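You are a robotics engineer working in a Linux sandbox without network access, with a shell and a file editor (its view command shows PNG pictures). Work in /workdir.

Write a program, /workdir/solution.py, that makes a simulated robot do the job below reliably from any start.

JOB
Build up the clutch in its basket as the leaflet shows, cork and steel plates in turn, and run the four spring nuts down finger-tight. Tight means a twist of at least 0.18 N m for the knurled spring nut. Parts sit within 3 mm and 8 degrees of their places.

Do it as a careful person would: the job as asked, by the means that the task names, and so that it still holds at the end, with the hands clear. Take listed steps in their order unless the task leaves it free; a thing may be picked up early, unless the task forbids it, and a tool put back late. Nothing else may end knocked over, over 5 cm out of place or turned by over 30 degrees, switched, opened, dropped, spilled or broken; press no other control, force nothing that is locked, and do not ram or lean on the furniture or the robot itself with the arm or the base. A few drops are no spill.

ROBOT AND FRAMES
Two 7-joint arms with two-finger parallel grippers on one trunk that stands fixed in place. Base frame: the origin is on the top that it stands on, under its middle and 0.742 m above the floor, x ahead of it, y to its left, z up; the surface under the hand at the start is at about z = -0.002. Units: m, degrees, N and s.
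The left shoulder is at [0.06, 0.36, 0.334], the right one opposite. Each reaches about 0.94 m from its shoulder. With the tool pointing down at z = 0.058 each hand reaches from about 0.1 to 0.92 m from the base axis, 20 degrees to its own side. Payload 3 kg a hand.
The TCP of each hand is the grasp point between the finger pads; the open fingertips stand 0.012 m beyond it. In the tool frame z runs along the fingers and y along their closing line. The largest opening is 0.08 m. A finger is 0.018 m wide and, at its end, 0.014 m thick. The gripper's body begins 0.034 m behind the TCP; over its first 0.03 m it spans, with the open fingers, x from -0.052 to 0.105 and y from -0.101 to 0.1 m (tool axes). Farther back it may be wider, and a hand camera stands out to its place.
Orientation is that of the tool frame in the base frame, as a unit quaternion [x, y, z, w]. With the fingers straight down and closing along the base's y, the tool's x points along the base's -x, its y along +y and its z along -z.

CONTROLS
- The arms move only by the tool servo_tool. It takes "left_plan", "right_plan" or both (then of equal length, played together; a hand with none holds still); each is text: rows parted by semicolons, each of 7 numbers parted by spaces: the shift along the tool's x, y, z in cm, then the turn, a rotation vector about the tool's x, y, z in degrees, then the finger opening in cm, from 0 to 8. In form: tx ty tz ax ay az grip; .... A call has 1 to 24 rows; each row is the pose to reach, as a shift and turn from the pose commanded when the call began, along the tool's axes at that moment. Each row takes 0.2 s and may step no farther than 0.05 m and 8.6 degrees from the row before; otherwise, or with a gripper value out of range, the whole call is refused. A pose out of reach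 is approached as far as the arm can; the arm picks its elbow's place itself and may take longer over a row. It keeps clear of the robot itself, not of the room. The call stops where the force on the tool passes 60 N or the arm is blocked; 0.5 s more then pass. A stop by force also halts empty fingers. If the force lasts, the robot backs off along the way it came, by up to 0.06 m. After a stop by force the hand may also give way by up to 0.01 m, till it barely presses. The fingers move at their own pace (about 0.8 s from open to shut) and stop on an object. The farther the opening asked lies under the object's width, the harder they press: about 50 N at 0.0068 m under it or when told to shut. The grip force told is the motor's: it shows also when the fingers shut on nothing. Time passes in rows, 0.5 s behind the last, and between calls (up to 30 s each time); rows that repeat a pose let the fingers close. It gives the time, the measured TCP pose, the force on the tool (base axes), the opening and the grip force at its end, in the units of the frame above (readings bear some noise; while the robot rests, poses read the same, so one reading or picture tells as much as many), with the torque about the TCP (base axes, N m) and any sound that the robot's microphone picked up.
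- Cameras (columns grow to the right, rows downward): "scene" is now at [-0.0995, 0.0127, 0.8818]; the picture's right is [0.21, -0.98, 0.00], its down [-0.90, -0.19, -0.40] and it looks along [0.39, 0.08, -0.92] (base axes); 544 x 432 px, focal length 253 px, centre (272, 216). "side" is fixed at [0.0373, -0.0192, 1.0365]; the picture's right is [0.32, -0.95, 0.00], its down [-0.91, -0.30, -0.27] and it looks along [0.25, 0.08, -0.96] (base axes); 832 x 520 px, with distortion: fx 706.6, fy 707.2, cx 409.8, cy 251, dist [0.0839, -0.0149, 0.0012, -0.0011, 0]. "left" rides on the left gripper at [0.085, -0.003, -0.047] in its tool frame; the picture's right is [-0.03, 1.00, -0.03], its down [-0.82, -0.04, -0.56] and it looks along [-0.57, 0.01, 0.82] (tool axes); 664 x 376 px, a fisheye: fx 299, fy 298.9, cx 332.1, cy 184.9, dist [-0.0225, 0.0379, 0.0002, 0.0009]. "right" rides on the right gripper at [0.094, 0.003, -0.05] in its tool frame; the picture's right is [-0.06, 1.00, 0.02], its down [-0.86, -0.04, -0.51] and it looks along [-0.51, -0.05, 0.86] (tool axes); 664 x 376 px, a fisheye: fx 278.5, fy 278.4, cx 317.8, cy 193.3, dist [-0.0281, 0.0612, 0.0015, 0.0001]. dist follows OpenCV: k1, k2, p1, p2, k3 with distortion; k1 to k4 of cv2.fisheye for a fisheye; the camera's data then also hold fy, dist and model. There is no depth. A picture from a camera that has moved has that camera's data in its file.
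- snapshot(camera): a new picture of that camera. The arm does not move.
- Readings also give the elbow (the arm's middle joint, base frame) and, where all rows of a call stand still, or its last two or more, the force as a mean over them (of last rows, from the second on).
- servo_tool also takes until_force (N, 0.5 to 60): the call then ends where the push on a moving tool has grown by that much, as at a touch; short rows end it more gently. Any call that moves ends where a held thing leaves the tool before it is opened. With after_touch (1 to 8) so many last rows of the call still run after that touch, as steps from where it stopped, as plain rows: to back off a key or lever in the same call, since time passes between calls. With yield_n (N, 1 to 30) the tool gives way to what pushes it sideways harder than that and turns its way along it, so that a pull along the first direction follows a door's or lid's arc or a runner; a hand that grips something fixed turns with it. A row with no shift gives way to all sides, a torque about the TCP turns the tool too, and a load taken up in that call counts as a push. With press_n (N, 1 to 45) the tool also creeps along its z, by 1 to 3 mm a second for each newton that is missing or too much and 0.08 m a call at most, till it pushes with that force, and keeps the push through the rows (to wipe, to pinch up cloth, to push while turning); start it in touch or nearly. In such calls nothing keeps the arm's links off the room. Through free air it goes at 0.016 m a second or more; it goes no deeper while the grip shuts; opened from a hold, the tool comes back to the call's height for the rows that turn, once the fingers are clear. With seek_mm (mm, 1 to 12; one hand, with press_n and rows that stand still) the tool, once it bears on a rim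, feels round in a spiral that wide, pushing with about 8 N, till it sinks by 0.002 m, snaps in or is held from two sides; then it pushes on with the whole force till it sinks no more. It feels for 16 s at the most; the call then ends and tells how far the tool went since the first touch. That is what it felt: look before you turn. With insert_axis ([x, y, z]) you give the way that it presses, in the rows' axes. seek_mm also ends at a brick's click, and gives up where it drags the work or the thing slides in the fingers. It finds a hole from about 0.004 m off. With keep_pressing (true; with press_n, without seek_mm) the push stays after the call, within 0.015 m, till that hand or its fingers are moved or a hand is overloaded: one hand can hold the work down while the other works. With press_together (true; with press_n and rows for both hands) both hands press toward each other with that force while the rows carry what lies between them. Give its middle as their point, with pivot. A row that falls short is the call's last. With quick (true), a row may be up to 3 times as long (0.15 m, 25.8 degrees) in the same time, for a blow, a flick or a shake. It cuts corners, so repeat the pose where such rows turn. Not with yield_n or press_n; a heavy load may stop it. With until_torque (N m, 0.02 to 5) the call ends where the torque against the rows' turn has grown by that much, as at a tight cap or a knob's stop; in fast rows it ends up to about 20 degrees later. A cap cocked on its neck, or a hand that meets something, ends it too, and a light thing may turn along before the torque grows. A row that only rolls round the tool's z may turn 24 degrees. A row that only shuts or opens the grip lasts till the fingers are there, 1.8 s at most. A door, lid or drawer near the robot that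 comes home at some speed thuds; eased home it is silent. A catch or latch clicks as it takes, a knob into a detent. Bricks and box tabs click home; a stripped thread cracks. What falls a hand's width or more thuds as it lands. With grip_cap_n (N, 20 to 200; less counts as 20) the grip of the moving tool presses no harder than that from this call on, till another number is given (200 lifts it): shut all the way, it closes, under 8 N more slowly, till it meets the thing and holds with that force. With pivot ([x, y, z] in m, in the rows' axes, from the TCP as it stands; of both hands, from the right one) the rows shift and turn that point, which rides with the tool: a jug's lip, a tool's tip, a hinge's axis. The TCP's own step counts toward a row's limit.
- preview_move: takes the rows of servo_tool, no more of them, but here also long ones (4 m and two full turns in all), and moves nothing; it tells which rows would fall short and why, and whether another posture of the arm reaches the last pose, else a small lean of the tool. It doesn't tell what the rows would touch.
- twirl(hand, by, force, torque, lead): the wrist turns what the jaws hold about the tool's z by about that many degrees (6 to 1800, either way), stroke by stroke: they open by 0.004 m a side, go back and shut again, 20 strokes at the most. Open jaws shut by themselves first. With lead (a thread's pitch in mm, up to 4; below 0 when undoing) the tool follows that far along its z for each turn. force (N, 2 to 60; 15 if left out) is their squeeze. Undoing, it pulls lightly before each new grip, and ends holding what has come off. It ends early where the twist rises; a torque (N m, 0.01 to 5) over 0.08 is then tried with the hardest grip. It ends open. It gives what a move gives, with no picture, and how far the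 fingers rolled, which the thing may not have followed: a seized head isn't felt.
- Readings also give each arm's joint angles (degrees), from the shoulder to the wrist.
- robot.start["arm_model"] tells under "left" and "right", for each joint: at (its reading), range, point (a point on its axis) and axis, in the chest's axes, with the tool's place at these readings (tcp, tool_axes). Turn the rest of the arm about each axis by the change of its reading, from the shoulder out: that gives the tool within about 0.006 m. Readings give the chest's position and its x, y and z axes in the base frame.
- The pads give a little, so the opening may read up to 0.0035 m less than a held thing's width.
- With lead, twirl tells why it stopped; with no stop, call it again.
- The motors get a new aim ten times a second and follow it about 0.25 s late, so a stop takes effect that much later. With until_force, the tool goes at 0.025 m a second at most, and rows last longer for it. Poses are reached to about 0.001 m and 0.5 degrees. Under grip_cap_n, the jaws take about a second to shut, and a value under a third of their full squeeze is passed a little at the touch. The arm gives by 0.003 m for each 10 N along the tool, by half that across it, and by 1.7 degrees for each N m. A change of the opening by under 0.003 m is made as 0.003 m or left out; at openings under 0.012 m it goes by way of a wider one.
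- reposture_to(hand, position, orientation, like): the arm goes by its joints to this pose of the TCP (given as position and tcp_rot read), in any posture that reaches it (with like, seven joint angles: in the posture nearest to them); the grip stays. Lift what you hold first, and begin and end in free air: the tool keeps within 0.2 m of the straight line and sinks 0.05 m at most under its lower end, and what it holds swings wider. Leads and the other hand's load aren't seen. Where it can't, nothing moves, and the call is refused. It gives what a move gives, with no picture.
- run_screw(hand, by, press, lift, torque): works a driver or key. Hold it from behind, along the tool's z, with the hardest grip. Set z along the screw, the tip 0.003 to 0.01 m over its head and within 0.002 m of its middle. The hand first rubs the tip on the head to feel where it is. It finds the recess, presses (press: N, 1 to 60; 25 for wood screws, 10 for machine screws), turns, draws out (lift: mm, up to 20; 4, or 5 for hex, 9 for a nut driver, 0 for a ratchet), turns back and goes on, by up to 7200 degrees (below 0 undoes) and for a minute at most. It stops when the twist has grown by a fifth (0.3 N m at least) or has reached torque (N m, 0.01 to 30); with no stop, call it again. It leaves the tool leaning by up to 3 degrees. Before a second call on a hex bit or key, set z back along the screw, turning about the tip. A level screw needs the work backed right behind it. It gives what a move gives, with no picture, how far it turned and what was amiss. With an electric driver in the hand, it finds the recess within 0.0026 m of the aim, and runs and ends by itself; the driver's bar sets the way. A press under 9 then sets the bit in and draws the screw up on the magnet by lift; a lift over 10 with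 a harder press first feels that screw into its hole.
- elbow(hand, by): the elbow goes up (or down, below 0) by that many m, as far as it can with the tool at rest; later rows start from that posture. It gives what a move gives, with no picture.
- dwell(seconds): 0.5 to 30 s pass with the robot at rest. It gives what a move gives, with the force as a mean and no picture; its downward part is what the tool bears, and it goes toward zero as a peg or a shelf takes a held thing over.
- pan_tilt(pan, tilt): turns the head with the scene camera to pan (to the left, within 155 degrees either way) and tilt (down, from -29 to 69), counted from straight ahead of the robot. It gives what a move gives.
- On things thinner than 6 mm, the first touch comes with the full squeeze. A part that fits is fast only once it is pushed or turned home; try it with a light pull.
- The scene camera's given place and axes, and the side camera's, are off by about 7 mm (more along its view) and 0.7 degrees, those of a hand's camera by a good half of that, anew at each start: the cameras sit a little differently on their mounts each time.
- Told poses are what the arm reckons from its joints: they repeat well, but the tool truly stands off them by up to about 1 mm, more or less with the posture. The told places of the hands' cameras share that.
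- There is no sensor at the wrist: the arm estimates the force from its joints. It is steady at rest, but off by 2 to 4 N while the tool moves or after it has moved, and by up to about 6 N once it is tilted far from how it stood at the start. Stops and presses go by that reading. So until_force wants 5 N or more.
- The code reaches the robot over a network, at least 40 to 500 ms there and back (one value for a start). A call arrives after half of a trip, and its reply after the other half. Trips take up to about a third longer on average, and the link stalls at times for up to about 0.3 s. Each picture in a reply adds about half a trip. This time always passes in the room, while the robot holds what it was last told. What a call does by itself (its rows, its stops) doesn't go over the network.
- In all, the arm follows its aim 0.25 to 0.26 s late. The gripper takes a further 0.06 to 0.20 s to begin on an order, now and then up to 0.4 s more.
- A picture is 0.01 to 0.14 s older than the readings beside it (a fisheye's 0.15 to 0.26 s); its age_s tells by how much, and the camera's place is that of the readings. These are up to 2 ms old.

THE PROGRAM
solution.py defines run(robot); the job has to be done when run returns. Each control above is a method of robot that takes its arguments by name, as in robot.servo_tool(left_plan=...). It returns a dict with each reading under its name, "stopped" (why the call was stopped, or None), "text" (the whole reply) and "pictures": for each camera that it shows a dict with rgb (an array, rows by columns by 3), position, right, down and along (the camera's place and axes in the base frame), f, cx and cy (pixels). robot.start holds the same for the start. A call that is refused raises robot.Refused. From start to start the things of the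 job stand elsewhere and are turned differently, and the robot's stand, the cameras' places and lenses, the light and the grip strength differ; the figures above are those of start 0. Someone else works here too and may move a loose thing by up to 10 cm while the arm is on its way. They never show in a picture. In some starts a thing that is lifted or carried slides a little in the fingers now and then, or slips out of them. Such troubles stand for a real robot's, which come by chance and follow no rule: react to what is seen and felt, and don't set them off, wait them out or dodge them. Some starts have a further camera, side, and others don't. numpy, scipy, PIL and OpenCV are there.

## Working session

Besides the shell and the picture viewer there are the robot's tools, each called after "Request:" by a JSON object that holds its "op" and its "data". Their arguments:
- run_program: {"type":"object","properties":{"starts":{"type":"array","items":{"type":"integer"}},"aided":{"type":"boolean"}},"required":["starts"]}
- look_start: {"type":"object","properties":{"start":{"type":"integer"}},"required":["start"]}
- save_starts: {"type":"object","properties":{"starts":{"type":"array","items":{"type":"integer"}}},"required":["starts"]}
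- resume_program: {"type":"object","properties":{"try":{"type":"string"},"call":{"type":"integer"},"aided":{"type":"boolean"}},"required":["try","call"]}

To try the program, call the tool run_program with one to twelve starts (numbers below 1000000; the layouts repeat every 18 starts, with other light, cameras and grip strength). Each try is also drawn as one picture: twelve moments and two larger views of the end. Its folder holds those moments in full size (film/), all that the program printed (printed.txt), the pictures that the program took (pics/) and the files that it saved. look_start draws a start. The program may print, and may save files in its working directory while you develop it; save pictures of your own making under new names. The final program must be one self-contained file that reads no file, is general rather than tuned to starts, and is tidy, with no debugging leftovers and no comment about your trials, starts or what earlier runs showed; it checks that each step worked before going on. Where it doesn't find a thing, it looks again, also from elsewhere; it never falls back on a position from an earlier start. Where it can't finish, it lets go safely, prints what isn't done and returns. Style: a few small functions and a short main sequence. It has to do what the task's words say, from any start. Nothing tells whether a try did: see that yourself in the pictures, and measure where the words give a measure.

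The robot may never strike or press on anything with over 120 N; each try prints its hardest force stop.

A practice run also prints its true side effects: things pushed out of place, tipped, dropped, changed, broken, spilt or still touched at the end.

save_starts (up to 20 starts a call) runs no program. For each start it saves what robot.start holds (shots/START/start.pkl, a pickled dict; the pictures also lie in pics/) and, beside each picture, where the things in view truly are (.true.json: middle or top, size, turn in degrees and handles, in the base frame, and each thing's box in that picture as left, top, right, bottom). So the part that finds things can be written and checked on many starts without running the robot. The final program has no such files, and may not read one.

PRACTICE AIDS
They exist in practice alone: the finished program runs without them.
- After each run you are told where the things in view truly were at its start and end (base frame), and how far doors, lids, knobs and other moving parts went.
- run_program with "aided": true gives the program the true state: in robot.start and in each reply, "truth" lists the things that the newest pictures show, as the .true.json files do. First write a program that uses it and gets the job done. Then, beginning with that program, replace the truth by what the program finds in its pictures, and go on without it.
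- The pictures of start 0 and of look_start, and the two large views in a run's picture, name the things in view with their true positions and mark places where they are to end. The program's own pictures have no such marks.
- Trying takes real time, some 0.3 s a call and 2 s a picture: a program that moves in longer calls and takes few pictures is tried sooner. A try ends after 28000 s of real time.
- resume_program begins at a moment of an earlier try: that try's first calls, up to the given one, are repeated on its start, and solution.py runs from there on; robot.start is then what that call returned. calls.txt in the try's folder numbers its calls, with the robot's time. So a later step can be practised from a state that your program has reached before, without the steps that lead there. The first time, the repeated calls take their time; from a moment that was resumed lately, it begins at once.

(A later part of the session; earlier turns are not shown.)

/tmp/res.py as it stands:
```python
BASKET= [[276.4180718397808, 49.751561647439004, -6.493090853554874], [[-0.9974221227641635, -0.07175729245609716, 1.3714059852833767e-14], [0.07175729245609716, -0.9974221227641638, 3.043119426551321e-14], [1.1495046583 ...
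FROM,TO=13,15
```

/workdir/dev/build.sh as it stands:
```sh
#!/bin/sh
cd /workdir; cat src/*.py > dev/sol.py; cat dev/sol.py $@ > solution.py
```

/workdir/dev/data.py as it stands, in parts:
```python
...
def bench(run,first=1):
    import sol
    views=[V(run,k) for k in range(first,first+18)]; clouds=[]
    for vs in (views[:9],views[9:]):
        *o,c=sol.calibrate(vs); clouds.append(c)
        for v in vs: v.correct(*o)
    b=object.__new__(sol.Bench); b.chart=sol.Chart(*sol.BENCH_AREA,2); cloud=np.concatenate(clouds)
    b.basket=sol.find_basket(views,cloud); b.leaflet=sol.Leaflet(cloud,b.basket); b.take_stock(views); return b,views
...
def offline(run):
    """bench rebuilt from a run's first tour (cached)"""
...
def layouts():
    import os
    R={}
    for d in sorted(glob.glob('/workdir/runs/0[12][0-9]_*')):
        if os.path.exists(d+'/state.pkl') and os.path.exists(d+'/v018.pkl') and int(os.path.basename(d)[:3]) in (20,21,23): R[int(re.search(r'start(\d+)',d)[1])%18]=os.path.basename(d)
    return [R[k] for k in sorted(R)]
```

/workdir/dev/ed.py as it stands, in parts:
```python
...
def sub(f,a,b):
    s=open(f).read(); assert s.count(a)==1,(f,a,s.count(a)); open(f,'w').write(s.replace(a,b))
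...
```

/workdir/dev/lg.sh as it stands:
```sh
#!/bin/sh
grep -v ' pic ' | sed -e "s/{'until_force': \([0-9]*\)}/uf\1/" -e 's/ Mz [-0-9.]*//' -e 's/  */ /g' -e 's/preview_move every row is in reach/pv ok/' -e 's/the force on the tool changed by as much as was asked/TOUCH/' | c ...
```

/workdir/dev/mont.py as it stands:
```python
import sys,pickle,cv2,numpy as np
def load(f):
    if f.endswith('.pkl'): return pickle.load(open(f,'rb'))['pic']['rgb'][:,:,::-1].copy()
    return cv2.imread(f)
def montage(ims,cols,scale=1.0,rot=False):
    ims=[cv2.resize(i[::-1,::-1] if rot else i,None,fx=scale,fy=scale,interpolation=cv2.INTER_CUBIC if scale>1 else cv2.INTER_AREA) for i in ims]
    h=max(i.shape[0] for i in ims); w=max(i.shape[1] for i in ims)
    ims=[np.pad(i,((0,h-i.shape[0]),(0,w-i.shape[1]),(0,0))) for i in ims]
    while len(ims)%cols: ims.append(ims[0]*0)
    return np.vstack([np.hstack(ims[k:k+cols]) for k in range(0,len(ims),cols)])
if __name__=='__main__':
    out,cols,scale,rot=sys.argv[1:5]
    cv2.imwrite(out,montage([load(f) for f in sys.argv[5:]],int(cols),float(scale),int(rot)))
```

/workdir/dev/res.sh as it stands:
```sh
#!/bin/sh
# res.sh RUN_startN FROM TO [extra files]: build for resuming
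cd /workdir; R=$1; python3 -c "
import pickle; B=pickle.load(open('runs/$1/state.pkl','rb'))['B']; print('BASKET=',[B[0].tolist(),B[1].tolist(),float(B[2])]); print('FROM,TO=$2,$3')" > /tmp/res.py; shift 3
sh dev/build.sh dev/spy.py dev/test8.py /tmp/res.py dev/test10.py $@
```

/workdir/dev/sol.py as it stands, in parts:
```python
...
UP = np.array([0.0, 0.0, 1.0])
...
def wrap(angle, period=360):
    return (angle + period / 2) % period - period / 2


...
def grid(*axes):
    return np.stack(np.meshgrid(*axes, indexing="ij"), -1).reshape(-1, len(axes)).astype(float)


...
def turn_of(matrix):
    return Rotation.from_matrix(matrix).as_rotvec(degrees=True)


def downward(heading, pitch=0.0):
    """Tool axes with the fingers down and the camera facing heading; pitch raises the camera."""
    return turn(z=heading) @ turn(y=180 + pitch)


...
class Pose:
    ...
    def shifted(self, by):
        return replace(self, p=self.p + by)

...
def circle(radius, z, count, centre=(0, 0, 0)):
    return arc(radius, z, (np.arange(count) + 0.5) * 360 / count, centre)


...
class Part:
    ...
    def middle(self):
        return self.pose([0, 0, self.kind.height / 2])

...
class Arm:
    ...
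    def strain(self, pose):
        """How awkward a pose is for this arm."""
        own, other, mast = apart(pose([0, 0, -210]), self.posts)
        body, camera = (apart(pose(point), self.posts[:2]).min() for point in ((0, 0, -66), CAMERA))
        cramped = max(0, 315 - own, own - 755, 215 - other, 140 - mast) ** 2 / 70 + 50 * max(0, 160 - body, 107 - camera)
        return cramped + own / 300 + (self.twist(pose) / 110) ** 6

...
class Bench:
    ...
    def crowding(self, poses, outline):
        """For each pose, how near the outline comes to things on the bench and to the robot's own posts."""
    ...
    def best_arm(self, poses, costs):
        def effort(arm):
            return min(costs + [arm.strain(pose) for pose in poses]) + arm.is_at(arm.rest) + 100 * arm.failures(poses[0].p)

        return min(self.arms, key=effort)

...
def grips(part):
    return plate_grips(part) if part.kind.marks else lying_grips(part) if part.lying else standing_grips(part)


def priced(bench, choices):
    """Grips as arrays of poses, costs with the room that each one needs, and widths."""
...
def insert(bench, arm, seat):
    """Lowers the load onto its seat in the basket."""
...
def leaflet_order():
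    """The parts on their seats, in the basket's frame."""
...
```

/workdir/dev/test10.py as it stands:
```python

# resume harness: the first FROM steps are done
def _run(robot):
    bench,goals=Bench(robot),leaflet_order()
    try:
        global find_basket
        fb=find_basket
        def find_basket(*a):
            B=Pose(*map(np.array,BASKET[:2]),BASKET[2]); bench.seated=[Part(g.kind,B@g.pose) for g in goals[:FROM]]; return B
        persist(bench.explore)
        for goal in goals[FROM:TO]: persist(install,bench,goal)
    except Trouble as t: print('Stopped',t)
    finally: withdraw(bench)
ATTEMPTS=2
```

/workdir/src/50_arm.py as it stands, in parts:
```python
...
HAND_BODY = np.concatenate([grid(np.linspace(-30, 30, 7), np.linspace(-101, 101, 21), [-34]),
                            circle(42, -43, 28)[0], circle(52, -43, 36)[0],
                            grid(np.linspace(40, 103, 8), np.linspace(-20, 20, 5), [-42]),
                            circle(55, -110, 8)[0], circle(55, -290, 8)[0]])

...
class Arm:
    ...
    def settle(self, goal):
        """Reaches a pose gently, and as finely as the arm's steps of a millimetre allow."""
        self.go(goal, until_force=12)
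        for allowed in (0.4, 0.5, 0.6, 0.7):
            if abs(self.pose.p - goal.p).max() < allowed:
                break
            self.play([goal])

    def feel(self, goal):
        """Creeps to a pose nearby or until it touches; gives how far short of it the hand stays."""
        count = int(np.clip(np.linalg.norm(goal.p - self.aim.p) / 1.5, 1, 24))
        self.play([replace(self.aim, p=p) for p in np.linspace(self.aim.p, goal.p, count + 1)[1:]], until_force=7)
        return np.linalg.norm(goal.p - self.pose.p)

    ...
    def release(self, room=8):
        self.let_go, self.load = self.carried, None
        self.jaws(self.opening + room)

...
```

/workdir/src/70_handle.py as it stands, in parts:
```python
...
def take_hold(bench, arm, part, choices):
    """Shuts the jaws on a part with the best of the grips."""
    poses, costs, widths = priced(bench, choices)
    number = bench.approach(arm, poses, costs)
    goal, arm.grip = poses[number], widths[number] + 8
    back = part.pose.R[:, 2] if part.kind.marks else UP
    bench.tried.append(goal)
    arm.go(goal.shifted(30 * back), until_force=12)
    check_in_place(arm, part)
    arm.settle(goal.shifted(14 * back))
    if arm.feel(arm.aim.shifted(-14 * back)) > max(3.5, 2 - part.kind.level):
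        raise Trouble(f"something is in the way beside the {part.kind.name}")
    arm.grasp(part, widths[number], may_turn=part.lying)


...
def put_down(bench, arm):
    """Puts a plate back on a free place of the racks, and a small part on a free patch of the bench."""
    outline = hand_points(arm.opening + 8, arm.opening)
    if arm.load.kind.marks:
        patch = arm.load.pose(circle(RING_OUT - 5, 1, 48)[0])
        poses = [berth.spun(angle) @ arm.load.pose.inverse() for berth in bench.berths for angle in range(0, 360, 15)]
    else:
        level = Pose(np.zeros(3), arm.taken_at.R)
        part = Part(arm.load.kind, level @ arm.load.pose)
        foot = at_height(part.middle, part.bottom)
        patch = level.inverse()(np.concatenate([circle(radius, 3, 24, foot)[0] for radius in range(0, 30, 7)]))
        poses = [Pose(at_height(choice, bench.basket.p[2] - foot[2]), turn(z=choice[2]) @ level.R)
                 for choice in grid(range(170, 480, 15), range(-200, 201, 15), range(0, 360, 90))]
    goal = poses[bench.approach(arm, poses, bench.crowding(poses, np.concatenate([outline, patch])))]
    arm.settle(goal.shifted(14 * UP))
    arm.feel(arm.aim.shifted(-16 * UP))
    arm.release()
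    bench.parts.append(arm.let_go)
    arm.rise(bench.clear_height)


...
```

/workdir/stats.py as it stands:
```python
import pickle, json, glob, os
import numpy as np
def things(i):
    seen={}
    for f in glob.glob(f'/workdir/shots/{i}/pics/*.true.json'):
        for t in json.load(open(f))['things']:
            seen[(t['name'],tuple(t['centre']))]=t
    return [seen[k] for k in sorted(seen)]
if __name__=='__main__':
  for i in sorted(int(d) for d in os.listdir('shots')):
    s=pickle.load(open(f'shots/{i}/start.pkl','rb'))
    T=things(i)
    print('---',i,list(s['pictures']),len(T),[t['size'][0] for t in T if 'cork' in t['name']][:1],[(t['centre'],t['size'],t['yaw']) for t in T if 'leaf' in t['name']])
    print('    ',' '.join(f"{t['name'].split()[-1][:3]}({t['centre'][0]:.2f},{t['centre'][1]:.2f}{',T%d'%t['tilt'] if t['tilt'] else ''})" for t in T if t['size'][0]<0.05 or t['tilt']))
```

```bash
cd /workdir && grep -E "LOOK|GRIP|HELD|TROUBLE|STOCK|SEAT|=====|IN " runs/050_start233/log.txt | cut -c1-200; grep -n -B6 -A3 "TROUBLE stopped" runs/050_start233/log.txt | sh dev/lg.sh 170 | head -90
```

```text
   STOCK pic 18 18 nut [ 407 -356    0] t0 s13.6; nut [ 173 -343    0] t0 s19.0; thrus [ 324 -510   34] t180 s0.5
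===== 13 spring nut
TROUBLE the right hand cannot get there
   SEAT 13 pic 29 False []
   STOCK pic 51 22 nut [ 408 -357    0] t0 s12.0; nut [ 173 -344    0] t0 s20.0; thrus [ 324 -512   23] t0 s0.7
   LOOK pic 54 nut [ 173 -344    0] t0 s20.0 -> nut [ 174 -343    0] t0 s24.6 [('nut', array([-1.35,  0.34, -0.66]), 0)]
   GRIP nut [ 174 -343    0] t0 s24.6 w15.6 [-16.53   0.35  17.98] h0.1 ax[48.67  0.06] s1.052
TROUBLE stopped in row 5 (left hand): the force on the tool passed its limit at 60 N (the readings are from after the stop); the commanded pose is now the measured one
TROUBLE stopped in row 5 (left hand): the force on the tool passed its limit at 76 N (the readings are from after the stop); the commanded pose is now the measured one
TROUBLE stopped in row 5 (left hand): the force on the tool changed by as much as was asked; the commanded pose now lies on the row's line, as far along as the tool got
TROUBLE stopped in row 5 (left hand): the force on the tool passed its limit at 60 N (the readings are from after the stop); the commanded pose is now the measured one
TROUBLE the spring nut slipped out
246- #233 t2356 servo l uf20 [ 180.2 -343.5 41.5] h0.3 [-0.01 58. ] F [0.7, -0.9, -0.5] w15.6 54.6 [63 73 9 52 44 85 52] 
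247- #234 t2358 servo l [ 252.9 -332.6 112.6] h0.3 [-0.01 58.05] F [-0.3, -0.8, -1.4] w15.6 53.8 [58 72 8 44 41 96 55] 
248- #235 pv ok
249- #236 t2364 servo l [234.6 85.5 112. ] h-84.4 [-0.12 58.09] F [-0.6, -1.7, -0.9] w15.6 53.7 [ 60 21 6 131 -17 85 -6] 
250- #237 t2366 servo l [170. 175.1 112.7] h-89.9 [-0.14 58.13] F [0.6, -0.4, -0.7] w15.6 54.0 [ 62 9 10 152 -17 76 -4] 
251- #238 t2370 servo l uf12 [170.8 174.2 37.1] h-90.1 [-0.63 57.3 ] F [-0.4, -1.3, -0.3] w15.6 54.2 [ 64 23 6 150 -21 65 0] the force on the tool passed its limit at 60 
252:TROUBLE stopped in row 5 (left hand): the force on the tool passed its limit at 60 N (the readings are from after the stop); the commanded pose is now the measured on
253- #239 t2372 servo l [170.6 173.5 114. ] h-89.9 [-0.4 57.48] F [1.1, -1.3, -0.8] w15.6 53.9 [ 63 8 9 153 -17 76 -4] 
254- #240 pv ok
255- #241 t2376 servo l [169.9 174.7 113.8] h-89.9 [ 0.13 58.42] F [-0.9, -2.4, 0.4] w15.6 54.2 [ 62 9 10 152 -17 77 -5] 
256- #242 t2380 servo l uf12 [170. 173.2 37.6] h-90.1 [-0.56 57.37] F [0.1, -2.2, -1.5] w15.6 54.0 [ 64 23 7 149 -20 66 0] the force on the tool passed its limit at 76 N 
257:TROUBLE stopped in row 5 (left hand): the force on the tool passed its limit at 76 N (the readings are from after the stop); the commanded pose is now the measured on
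258- #243 t2381 servo l [169.7 173.2 114.1] h-90.1 [-0.3 57.88] F [0.6, -1.5, 0.1] w15.6 54.6 [ 63 9 9 152 -17 76 -4] 
259- #244 pv ok
260- #245 t2385 servo l [170. 175.5 113.4] h-90.1 [ 0.3 58.31] F [-0.6, -1.3, 0.1] w15.6 54.2 [ 62 9 10 152 -17 77 -5] 
261- #246 t2389 servo l uf12 [169.8 174.9 38.1] h-90.1 [-0.4 57.91] F [0.8, -0.7, 0.2] w15.6 54.3 [ 64 23 7 149 -20 66 0] TOUCH 
262:TROUBLE stopped in row 5 (left hand): TOUCH; the commanded pose now lies on the row's line, as far along as the tool got
263- #247 t2391 servo l [170.6 174.9 113.2] h-90.0 [ 0.17 58.38] F [-1.0, -1.4, -0.2] w15.6 53.8 [ 62 9 9 152 -17 77 -5] 
264- #248 pv ok
265- #249 t2395 servo l [170.8 174.3 113.4] h-90.0 [ 0.1 58.31] F [0.1, -1.4, 0.4] w15.6 54.3 [ 61 9 10 152 -17 77 -5] 
266- #250 t2399 servo l uf12 [170.4 175.3 38.6] h-89.9 [ 0.03 57.95] F [0.6, -1.2, 0.2] w15.6 54.0 [ 63 23 7 149 -20 66 0] the force on the tool passed its limit at 60 N 
267:TROUBLE stopped in row 5 (left hand): the force on the tool passed its limit at 60 N (the readings are from after the stop); the commanded pose is now the measured on
268- #251 t2400 servo l [170.4 175.6 71.1] h-89.9 [-0.07 57.84] F [-0.2, -0.6, 0.4] w0.0 39.5 [ 63 17 8 151 -19 70 -2] the held thing left the tool 
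269-TROUBLE the spring nut slipped out
270- #252 t2401 servo l [170. 176.1 190.8] h-89.8 [-0.01 57.55] F [0.4, -0.8, 0.4] w0.0 39.5 [ 62 -5 11 153 -14 88 -10] 
```

View /workdir/runs/050_start233/film.png

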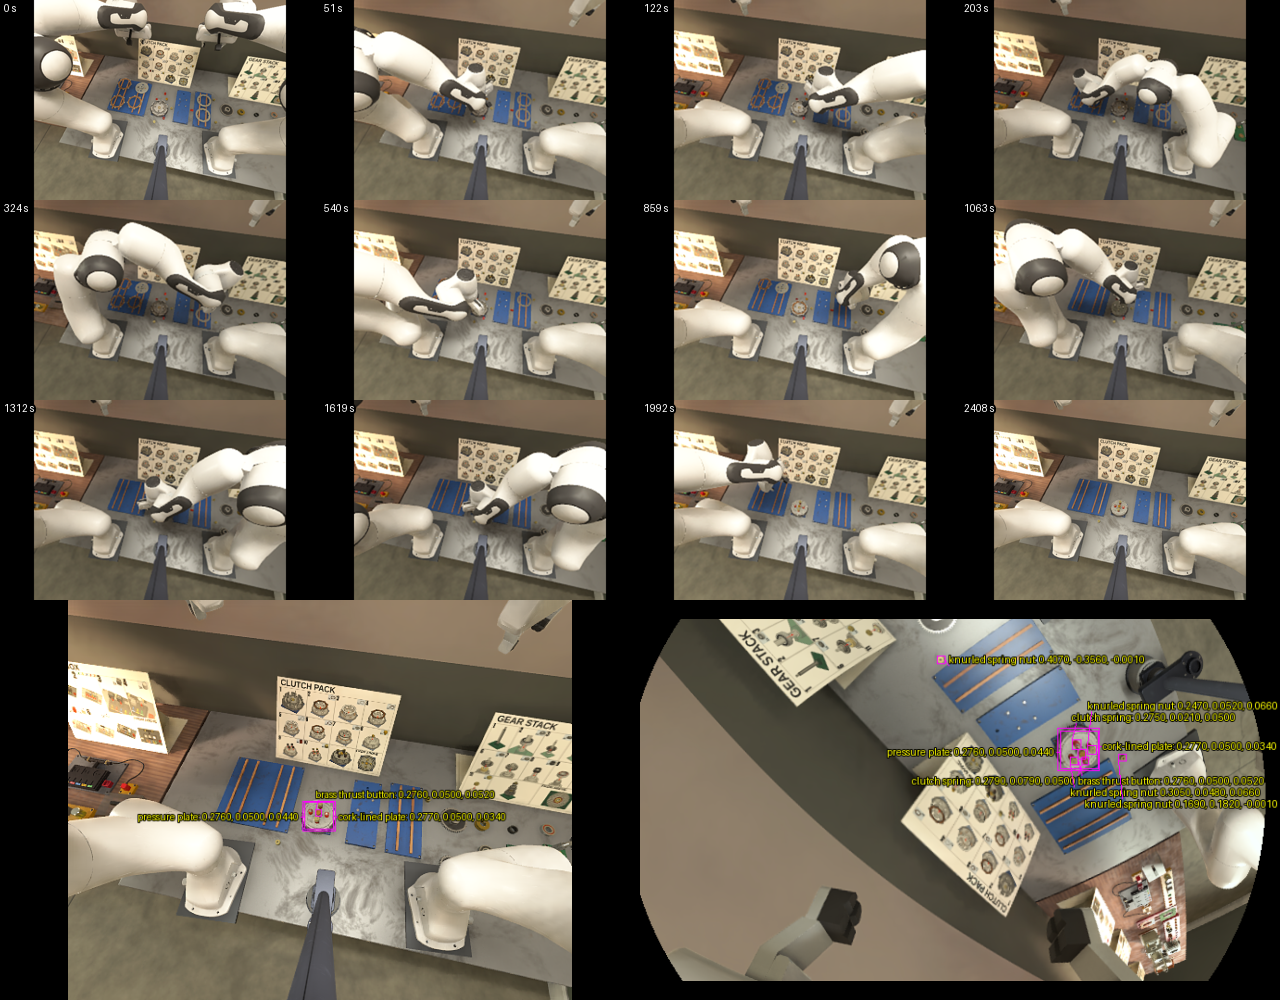

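```bash
cd /workdir && python3 - <<'E'
import sys; sys.path.insert(0,'dev')
from ed import *
sub('50_arm.py','''                            circle(42, -43, 28)[0], circle(52, -43, 36)[0],
''','''                            grid([-30], np.linspace(-101, 101, 21), [-50, -65, -80, -95]),
                            circle(42, -43, 28)[0], circle(52, -43, 36)[0], circle(52, -75, 24)[0],
''')
sub('50_arm.py','circle(55, -110, 8)[0]','circle(55, -110, 16)[0]')
sub('70_handle.py','''    arm.settle(goal.shifted(14 * UP))
    arm.feel(arm.aim.shifted(-16 * UP))
    arm.release()
''','''    bench.tried.append(goal)
    arm.settle(goal.shifted(14 * UP))
    arm.feel(arm.aim.shifted(-16 * UP))
    arm.release()
    bench.tried.pop()
''')
E
sh dev/build.sh; cat dev/data.py dev/t28.py; sed -n '/^def fixture_heights/,/^class\|^def [a-eg-z]/p' src/45_find.py
```

```text
import glob,pickle,re,json,sys
import numpy as np
sys.path.insert(0,'/workdir')
from stats import things
def surveys():
    for f in sorted(glob.glob('/workdir/runs/00[78]_*/survey.pkl')):
        yield int(re.search(r'start(\d+)',f).group(1)), pickle.load(open(f,'rb'))
import cv2
from mont import montage
np.set_printoptions(precision=2,suppress=True,linewidth=170)
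def mkviews(D):
    import sol
    return [sol.View(d['pic'],sol.Pose(d['p']*1000,d['R']),d['w']*1000) for d in D]
def calibrated(only=None):
    import sol
    C=pickle.load(open('/workdir/dev/cal.pkl','rb'))
    for n,S in surveys():
        if only and n not in only: continue
        yield n,{s:[v.correct(sol.Pose(*C[n,s][0]),C[n,s][1]) for v in mkviews(D)] for s,D in S.items()},np.concatenate([C[n,s][2] for s in S])
def overlay(view,outline,pose,size=400,pad=1.25,label=None):
    P,T=outline(pose.inverse()(view.eye.p)); uv=view.project(pose(P))
    c=(uv.max(0)+uv.min(0))/2; h=np.ptp(uv,axis=0).max()*pad/2+3; k=size/2/h
    M=np.array([[-k,0,size/2+k*c[0]],[0,-k,size/2+k*c[1]]])
    im=cv2.warpAffine(view.rgb,M,(size,size),flags=cv2.INTER_CUBIC)[:,:,::-1].copy()
    for p,ok in zip(uv@M[:,:2].T+M[:,2],view.sees(uv)): cv2.circle(im,tuple(int(x) for x in np.round(p*8)),9,(0,255,0) if ok else (255,0,255),-1,cv2.LINE_AA,3)
    if label: cv2.putText(im,label,(3,13),0,.42,(0,0,0),3); cv2.putText(im,label,(3,13),0,.42,(0,255,255),1)
    return im
def loadview(f):
    import sol
    d=pickle.load(open(f,'rb')); v=object.__new__(sol.View)
    v.rgb=cv2.imdecode(d['rgb'],1); v.free=np.unpackbits(d['free'])[:v.rgb.size//3].reshape(v.rgb.shape[:2])
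    for k in ('tool','told','eye'): setattr(v,k,sol.Pose(*d[k]))
    for k in ('opening','focal','centre','lens','side','truth','cal'): setattr(v,k,d[k])
    return v
def V(run,k): return loadview('/workdir/runs/%s/v%03d.pkl'%(run,k))
def bench(run,first=1):
    import sol
    views=[V(run,k) for k in range(first,first+18)]; clouds=[]
    for vs in (views[:9],views[9:]):
        *o,c=sol.calibrate(vs); clouds.append(c)
        for v in vs: v.correct(*o)
    b=object.__new__(sol.Bench); b.chart=sol.Chart(*sol.BENCH_AREA,2); cloud=np.concatenate(clouds)
    b.basket=sol.find_basket(views,cloud); b.leaflet=sol.Leaflet(cloud,b.basket); b.take_stock(views); return b,views
def closeups(pattern='01[79]_*'):
    import os
    for d in sorted(glob.glob('/workdir/runs/'+pattern)):
        L=open(d+'/log.txt').read(); run=os.path.basename(d)
        for blk in L.split('===== ')[1:]:
            m=re.match(r'(.*?) \[(.*?)\] firstpic (\d+)',blk)
            pics=[int(x) for x in re.findall(r' pic (\d+)',blk)]
            yield run,m.group(1),np.array(m.group(2).split(),float),pics
def crop(view,p,half=24,size=200):
    c=view.project(p[None])[0]; h=half*view.focal[0]/np.linalg.norm(p-view.eye.p); k=size/2/h
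    return cv2.warpAffine(view.rgb,np.array([[-k,0,size/2+k*c[0]],[0,-k,size/2+k*c[1]]]),(size,size),flags=cv2.INTER_CUBIC)[:,:,::-1].copy()
def seats(pattern='02*'):
    import os,sol
    for d in sorted(glob.glob('/workdir/runs/'+pattern)):
        if not os.path.exists(d+'/state.pkl'): continue
        S={k:sol.Pose(*v) for k,v in pickle.load(open(d+'/state.pkl','rb')).items()}; run=os.path.basename(d)
        for n,k in re.findall(r'SEAT (\d+) pic (\d+)',open(d+'/log.txt').read()):
            vs=[V(run,int(k)-1),V(run,int(k))]
            yield run,int(n),vs,S[vs[0].side]
KN={'cork-':'CORK','tooth':'STEEL','press':'PLATE','brass':'BUTTON','clutc':'SPRING','knurl':'NUT'}
def truths(vs):
    import sol
    T={}
    for v in vs:
        for t in v.truth or []:
            if t['name'][:5] in KN and 'leaflet' not in t['name']: T[t['name'],tuple(t['centre'])]=(getattr(sol,KN[t['name'][:5]]),np.array(t['centre'])*1000,t['tilt'],t['yaw'])
    return list(T.values())
def seats3(pattern='021*'):
    import os,sol
    for d in sorted(glob.glob('/workdir/runs/'+pattern)):
        if not os.path.exists(d+'/state.pkl'): continue
        S={k:sol.Pose(*v) for k,v in pickle.load(open(d+'/state.pkl','rb')).items()}; run=os.path.basename(d)
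        for n,k,ok in re.findall(r'SEAT (\d+) pic (\d+) (\w+)',open(d+'/log.txt').read()):
            yield run,int(n),int(k),ok=='True',S
def offline(run):
    """bench rebuilt from a run's first tour (cached)"""
    import sol,os
    f='/workdir/dev/cache/%s.pkl'%run; os.makedirs('/workdir/dev/cache',exist_ok=True)
    views=[V(run,k) for k in range(1,19)]
    b=object.__new__(sol.Bench); b.chart=sol.Chart(*sol.BENCH_AREA,2); b.arms=[]; b.seated=[]; b.tried=[]; b.berths=[]; b.whim=np.random.default_rng(0)
    for side in 'left','right':
        a=object.__new__(sol.Arm); a.call=lambda *x:None; sol.Arm.__init__(a,None,side); a.pose=a.aim=a.rest; b.arms.append(a)
    KK=[sol.CORK,sol.STEEL,sol.PLATE,sol.BUTTON,sol.SPRING,sol.NUT]; T=lambda P:(P.p,P.R,P.scale)
    if not os.path.exists(f):
        C=[sol.calibrate(vs) for vs in (views[:9],views[9:])]
        for i,v in enumerate(views): v.correct(*C[i//9][:2])
        cloud=np.concatenate([c[2] for c in C]); b.basket=sol.find_basket(views,cloud); b.leaflet=sol.Leaflet(cloud,b.basket); b.take_stock(views)
        pickle.dump(([(T(c[0]),c[1]) for c in C],cloud,T(b.basket),[(KK.index(p.kind),T(p.pose),p.score) for p in b.parts]),open(f,'wb'))
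        return b
    C,cloud,B,parts=pickle.load(open(f,'rb')); b.basket=sol.Pose(*B); b.leaflet=sol.Leaflet(cloud,b.basket); b.parts=[sol.Part(KK[k],sol.Pose(*P),s) for k,P,s in parts]
    for i,v in enumerate(views):
        v.correct(sol.Pose(*C[i//9][0]),C[i//9][1]); v.hide(b.basket(sol.join(sol.circle(37,76,16),sol.circle(57,44,16),sol.circle(60,15,16))[0]))
    b.fixtures=sol.fixture_heights(b.chart,views,b.basket,b.obstacles()); return b
def layouts():
    import os
    R={}
    for d in sorted(glob.glob('/workdir/runs/0[12][0-9]_*')):
        if os.path.exists(d+'/state.pkl') and os.path.exists(d+'/v018.pkl') and int(os.path.basename(d)[:3]) in (20,21,23): R[int(re.search(r'start(\d+)',d)[1])%18]=os.path.basename(d)
    return [R[k] for k in sorted(R)]
from data import *
import sol
def dense(op):
    g=sol.grid; L=np.linspace
    f=[g(L(-9,9,7),L(op/2-3,op/2+o,8),[z]) for z,o in ((12,14),(9,14),(6,14.5),(3,15),(0,15.5),(-3,16),(-6,17),(-10,20),(-13,23),(-20,28),(-28,28))]
    f=np.concatenate(f+[x*[1,-1,1] for x in f])
    return f,np.concatenate([g(L(-30,30,21),L(-101,101,61),[-34]),*[sol.circle(r,-43,120)[0] for r in (34,38,42,46,50,52.5)],g(L(40,103,22),L(-20,20,14),[-42])])
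def clear(b,P):
    q=b.basket.inverse()(P); r=np.hypot(*q[:,:2].T); z=q[:,2]; D=[np.maximum(r-R,z-t) for R,t in ((61.5,19),(55.5,46),(13.2,66))]
    D+=[np.maximum(sol.apart(q,27.7*sol.toward(a))-R,z-t) for a in range(0,360,90) for R,t in ((2.9,76),(7.8,64.5))]
    return np.min(D)*b.basket.scale
for run in (sys.argv[2:] or layouts()):
    b=offline(run); print(run)
    for part in sorted(b.parts,key=lambda p:sol.apart(p.middle,b.basket.p)):
        r=sol.apart(part.middle,b.basket.p)/b.basket.scale
        if part.kind.marks or part.score<8: continue
        all_=b.parts; order=[sol.BUTTON,sol.SPRING,sol.NUT]
        b.parts=[p for p in all_ if p is not part and not p.kind.marks and (order.index(p.kind),sol.apart(p.middle,b.basket.p))>(order.index(part.kind),r*b.basket.scale)]
        poses,costs,w=sol.priced(b,sol.grips(part)); arm=b.best_arm(poses,costs); st=np.array([arm.strain(p) for p in poses]); k=np.argmin(costs+st); P=poses[k]
        lean=sol.turn_of(sol.downward(P.heading).T@P.R)[1]
        if costs[k]+st[k]>float(sys.argv[1]): print('  ',part.kind.name[-6:],part.middle[:2].round(),'t%d r%d'%(part.pose.tilt,r),arm.side[0],'h%d lean%d sh%.0f'%(sol.wrap(P.heading),round(lean),(P([0,0,12])-part.middle)@sol.toward(P.heading)),'cost %.0f strain %.0f'%(costs[k],st[k]),'clear %.1f %.1f'%tuple(clear(b,P(x)) for x in dense(w[k]+8)))
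        b.parts=all_
def fixture_heights(chart, views, basket, parts):
    """A height map of the blue racks and tray with their rails and pegs, and of the basket."""
    covered = np.any([part.covers(chart.xy, 3) for part in parts], 0)
    smeared = np.any([part.covers(chart.xy, 20) for part in parts if not part.kind.marks], 0)
    warm, _, blue = chart.vote(views, basket.p[2] + RAIL_TOP)
    pegs = ndimage.binary_closing(blue > 0.6, iterations=3) & (warm + blue < 0.3) & ~covered
    rails = (warm > 0.3) & (blue < 0.15) & ~covered & ~smeared
    lengthwise = np.zeros((49, 49), bool)
    lengthwise[*np.round(24 + np.outer(toward(wrap(basket.heading, 90))[:2], range(-24, 25))).astype(int)] = True
    rails |= covered & ndimage.binary_closing(rails, lengthwise)
    slabs = ndimage.binary_closing(chart.vote(views, basket.p[2] + 12)[2] > 0.5, iterations=2)
    heights = np.select([pegs, rails, slabs], [PEG_TOP, RAIL_TOP, TRAY_TOP], 0.0)
    local = basket.inverse()(np.dstack([chart.xy, heights]))[..., :2]
    for half, top in (FOOT_HALF + 6, 0), (FOOT_HALF, FOOT_TOP):
        heights[abs(local).max(-1) < half] = top * basket.scale
    towers = [((0, 0), GEAR_RADIUS, GEAR_TOP), ((0, 0), WALL_OUT, WALL_TOP + 2), ((0, 0), BOSS_RADIUS, 57)]
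    for centre, radius, top in towers + [(POST_CIRCLE * toward(a), 6, STUD_TOP) for a in range(0, 360, 90)]:
        heights[apart(local, centre) < radius] = top * basket.scale
    return basket.p[2] + heights
```

```bash
cd /workdir/dev && cat > t37.py <<'E'
from data import *
import sol
new=sol.HAND_BODY
old=np.concatenate([sol.grid(np.linspace(-30, 30, 7), np.linspace(-101, 101, 21), [-34]),sol.circle(42, -43, 28)[0], sol.circle(52, -43, 36)[0],
   sol.grid(np.linspace(40, 103, 8), np.linspace(-20, 20, 5), [-42]),sol.circle(55, -110, 8)[0], sol.circle(55, -290, 8)[0]])
b=offline('044_start215'); b.parts=[]; b.seated=[sol.Part(g.kind,b.basket@g.pose,20) for g in sol.leaflet_order()[:13]]
for z in (45,40,37,30,16):
    P=sol.Pose(np.array([170.,175,z]),sol.downward(-90,58))
    print(z,[b.crowding([P],h).round(1) for h in (old,new)])
for run in layouts():
    b=offline(run)
    for part in b.parts:
        if part.score<8: continue
        all_=b.parts; b.parts=[p for p in all_ if p is not part and (part.kind.marks or not p.kind.marks)]; R=[]
        for sol.HAND_BODY in (old,new):
            poses,costs,w=sol.priced(b,sol.grips(part)); arm=b.best_arm(poses,costs); st=np.array([arm.strain(p) for p in poses]); k=np.argmin(costs+st); P=poses[k]
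            R.append((arm.side,round(sol.wrap(P.heading)),round(sol.turn_of(sol.downward(P.heading).T@P.R)[1]),round(costs[k],1)))
        if R[0]!=R[1]: print(run,part.kind.name,part.middle.round(),R)
        b.parts=all_
E
timeout 570 python3 t37.py
```

```text
45 [array([0.]), array([7.8])]
40 [array([0.]), array([13.5])]
37 [array([0.]), array([20.2])]
30 [array([0.]), array([59.6])]
16 [array([0.]), array([140.])]
021_start0 spring [166.  83.   9.] [('right', 160, 15, np.float64(11.4)), ('right', 0, -10, np.float64(10.1))]
023_start19 cork plate [243. 336.  20.] [('right', 174, 0, np.float64(47.5)), ('right', 174, 0, np.float64(47.6))]
023_start19 spring [396. 113.   9.] [('left', -100, 42, np.float64(36.0)), ('left', -90, 24, np.float64(36.8))]
021_start2 spring [147. -45.   5.] [('right', 160, 0, np.float64(1.7)), ('right', 160, 0, np.float64(1.8))]
021_start2 spring [129.  62.   4.] [('left', -150, 0, np.float64(2.7)), ('left', -150, 0, np.float64(2.8))]
023_start22 spring nut [ 136. -160.    3.] [('left', -110, 0, np.float64(1.8)), ('left', -110, 0, np.float64(2.0))]
023_start22 spring nut [146.  -3.   3.] [('right', 170, 0, np.float64(2.6)), ('right', 150, 0, np.float64(2.8))]
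023_start6 thrust button [465. -57.   6.] [('right', 170, 42, np.float64(4.3)), ('right', -10, 0, np.float64(12.0))]
023_start9 spring [ 174. -187.   11.] [('left', -110, 0, np.float64(2.7)), ('left', -110, 0, np.float64(2.8))]
021_start10 cork plate [256. 253.  12.] [('right', 170, 0, np.float64(21.0)), ('right', 170, 0, np.float64(21.3))]
023_start11 spring [163.  -1.  10.] [('right', -180, 0, np.float64(0.9)), ('right', -180, 0, np.float64(1.0))]
023_start13 cork plate [271. 402.  13.] [('right', -167, 0, np.float64(56.3)), ('right', -167, 0, np.float64(56.4))]
023_start13 spring [156.  32.   3.] [('left', 160, 0, np.float64(1.4)), ('left', 170, 0, np.float64(1.6))]
023_start13 spring [135. -40.   3.] [('right', 160, 0, np.float64(3.0)), ('right', 160, 0, np.float64(3.1))]
023_start14 spring [168. -35.   5.] [('right', 160, 0, np.float64(0.0)), ('right', 170, 0, np.float64(0.2))]
021_start15 cork plate [282. 394.  16.] [('right', -180, 0, np.float64(56.3)), ('right', -180, 0, np.float64(56.6))]
021_start15 spring nut [157. 188.   2.] [('right', 120, 0, np.float64(3.4)), ('right', 120, 0, np.float64(3.6))]
021_start15 spring nut [160. -25.   2.] [('right', 170, 0, np.float64(1.0)), ('right', 170, 0, np.float64(1.1))]
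```

```bash
cd /workdir && sh dev/res.sh 044_start215 13 15; echo "ATTEMPTS=4" >> solution.py
```

```text
(no output)
```

Request:
{"op": "resume_program", "data": {"try": "046_start233", "call": 1041, "aided": true}}

```text
start 233: the program ran to its end; ended at 2768 s after 438 calls; force stops 0; side effects: none; picture: runs/051_start233/film.png
truly, at the start (base frame, m): cork-lined plate middle [0.306, 0.24, 0.014], turned -80.0 degrees; toothed steel plate middle [0.267, -0.265, 0.013], turned -89.0 degrees; cork-lined plate middle [0.297, 0.368, 0.014], turned -94.0 degrees; toothed steel plate middle [0.385, -0.276, 0.013], turned -108.0 degrees; cork-lined plate middle [0.457, 0.354, 0.014], turned -88.0 degrees; pressure plate middle [0.435, 0.209, 0.021], turned -96.0 degrees; brass thrust button middle [0.363, 0.004, 0.004], turned -117.0 degrees; clutch spring middle [0.299, -0.188, 0.001], turned 175.0 degrees; clutch spring middle [0.211, 0.011, 0.004], turned 72.0 degrees; clutch spring middle [0.353, 0.08, 0.004], turned -85.0 degrees; clutch spring middle [0.411, 0.021, 0.004], turned -130.0 degrees; knurled spring nut middle [0.407, -0.356, -0.001], turned -167.0 degrees; knurled spring nut middle [0.179, 0.074, -0.001], turned -28.0 degrees; knurled spring nut middle [0.296, -0.038, -0.001], turned -18.0 degrees; knurled spring nut middle [0.229, -0.357, -0.001], turned 55.0 degrees; clutch pack leaflet middle [0.609, 0.038, 0.13], turned -96.0 degrees
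truly, at the end (base frame, m): cork-lined plate middle [0.277, 0.05, 0.023], turned -139.0 degrees; cork-lined plate middle [0.276, 0.05, 0.028], turned -49.0 degrees; cork-lined plate middle [0.277, 0.05, 0.034], turned -50.0 degrees; pressure plate middle [0.276, 0.05, 0.044], turned -95.0 degrees; brass thrust button middle [0.276, 0.05, 0.052], turned -92.0 degrees; clutch spring middle [0.279, 0.079, 0.05], turned -152.0 degrees; clutch spring middle [0.248, 0.052, 0.05], turned -143.0 degrees; clutch spring middle [0.305, 0.047, 0.05], turned 161.0 degrees; clutch spring middle [0.275, 0.021, 0.05], turned -60.0 degrees; knurled spring nut middle [0.278, 0.079, 0.066], turned 47.0 degrees; knurled spring nut middle [0.305, 0.048, 0.066], turned 84.0 degrees; knurled spring nut middle [0.247, 0.052, 0.066], turned -125.0 degrees; knurled spring nut middle [0.274, 0.021, 0.066], turned 37.0 degrees
```

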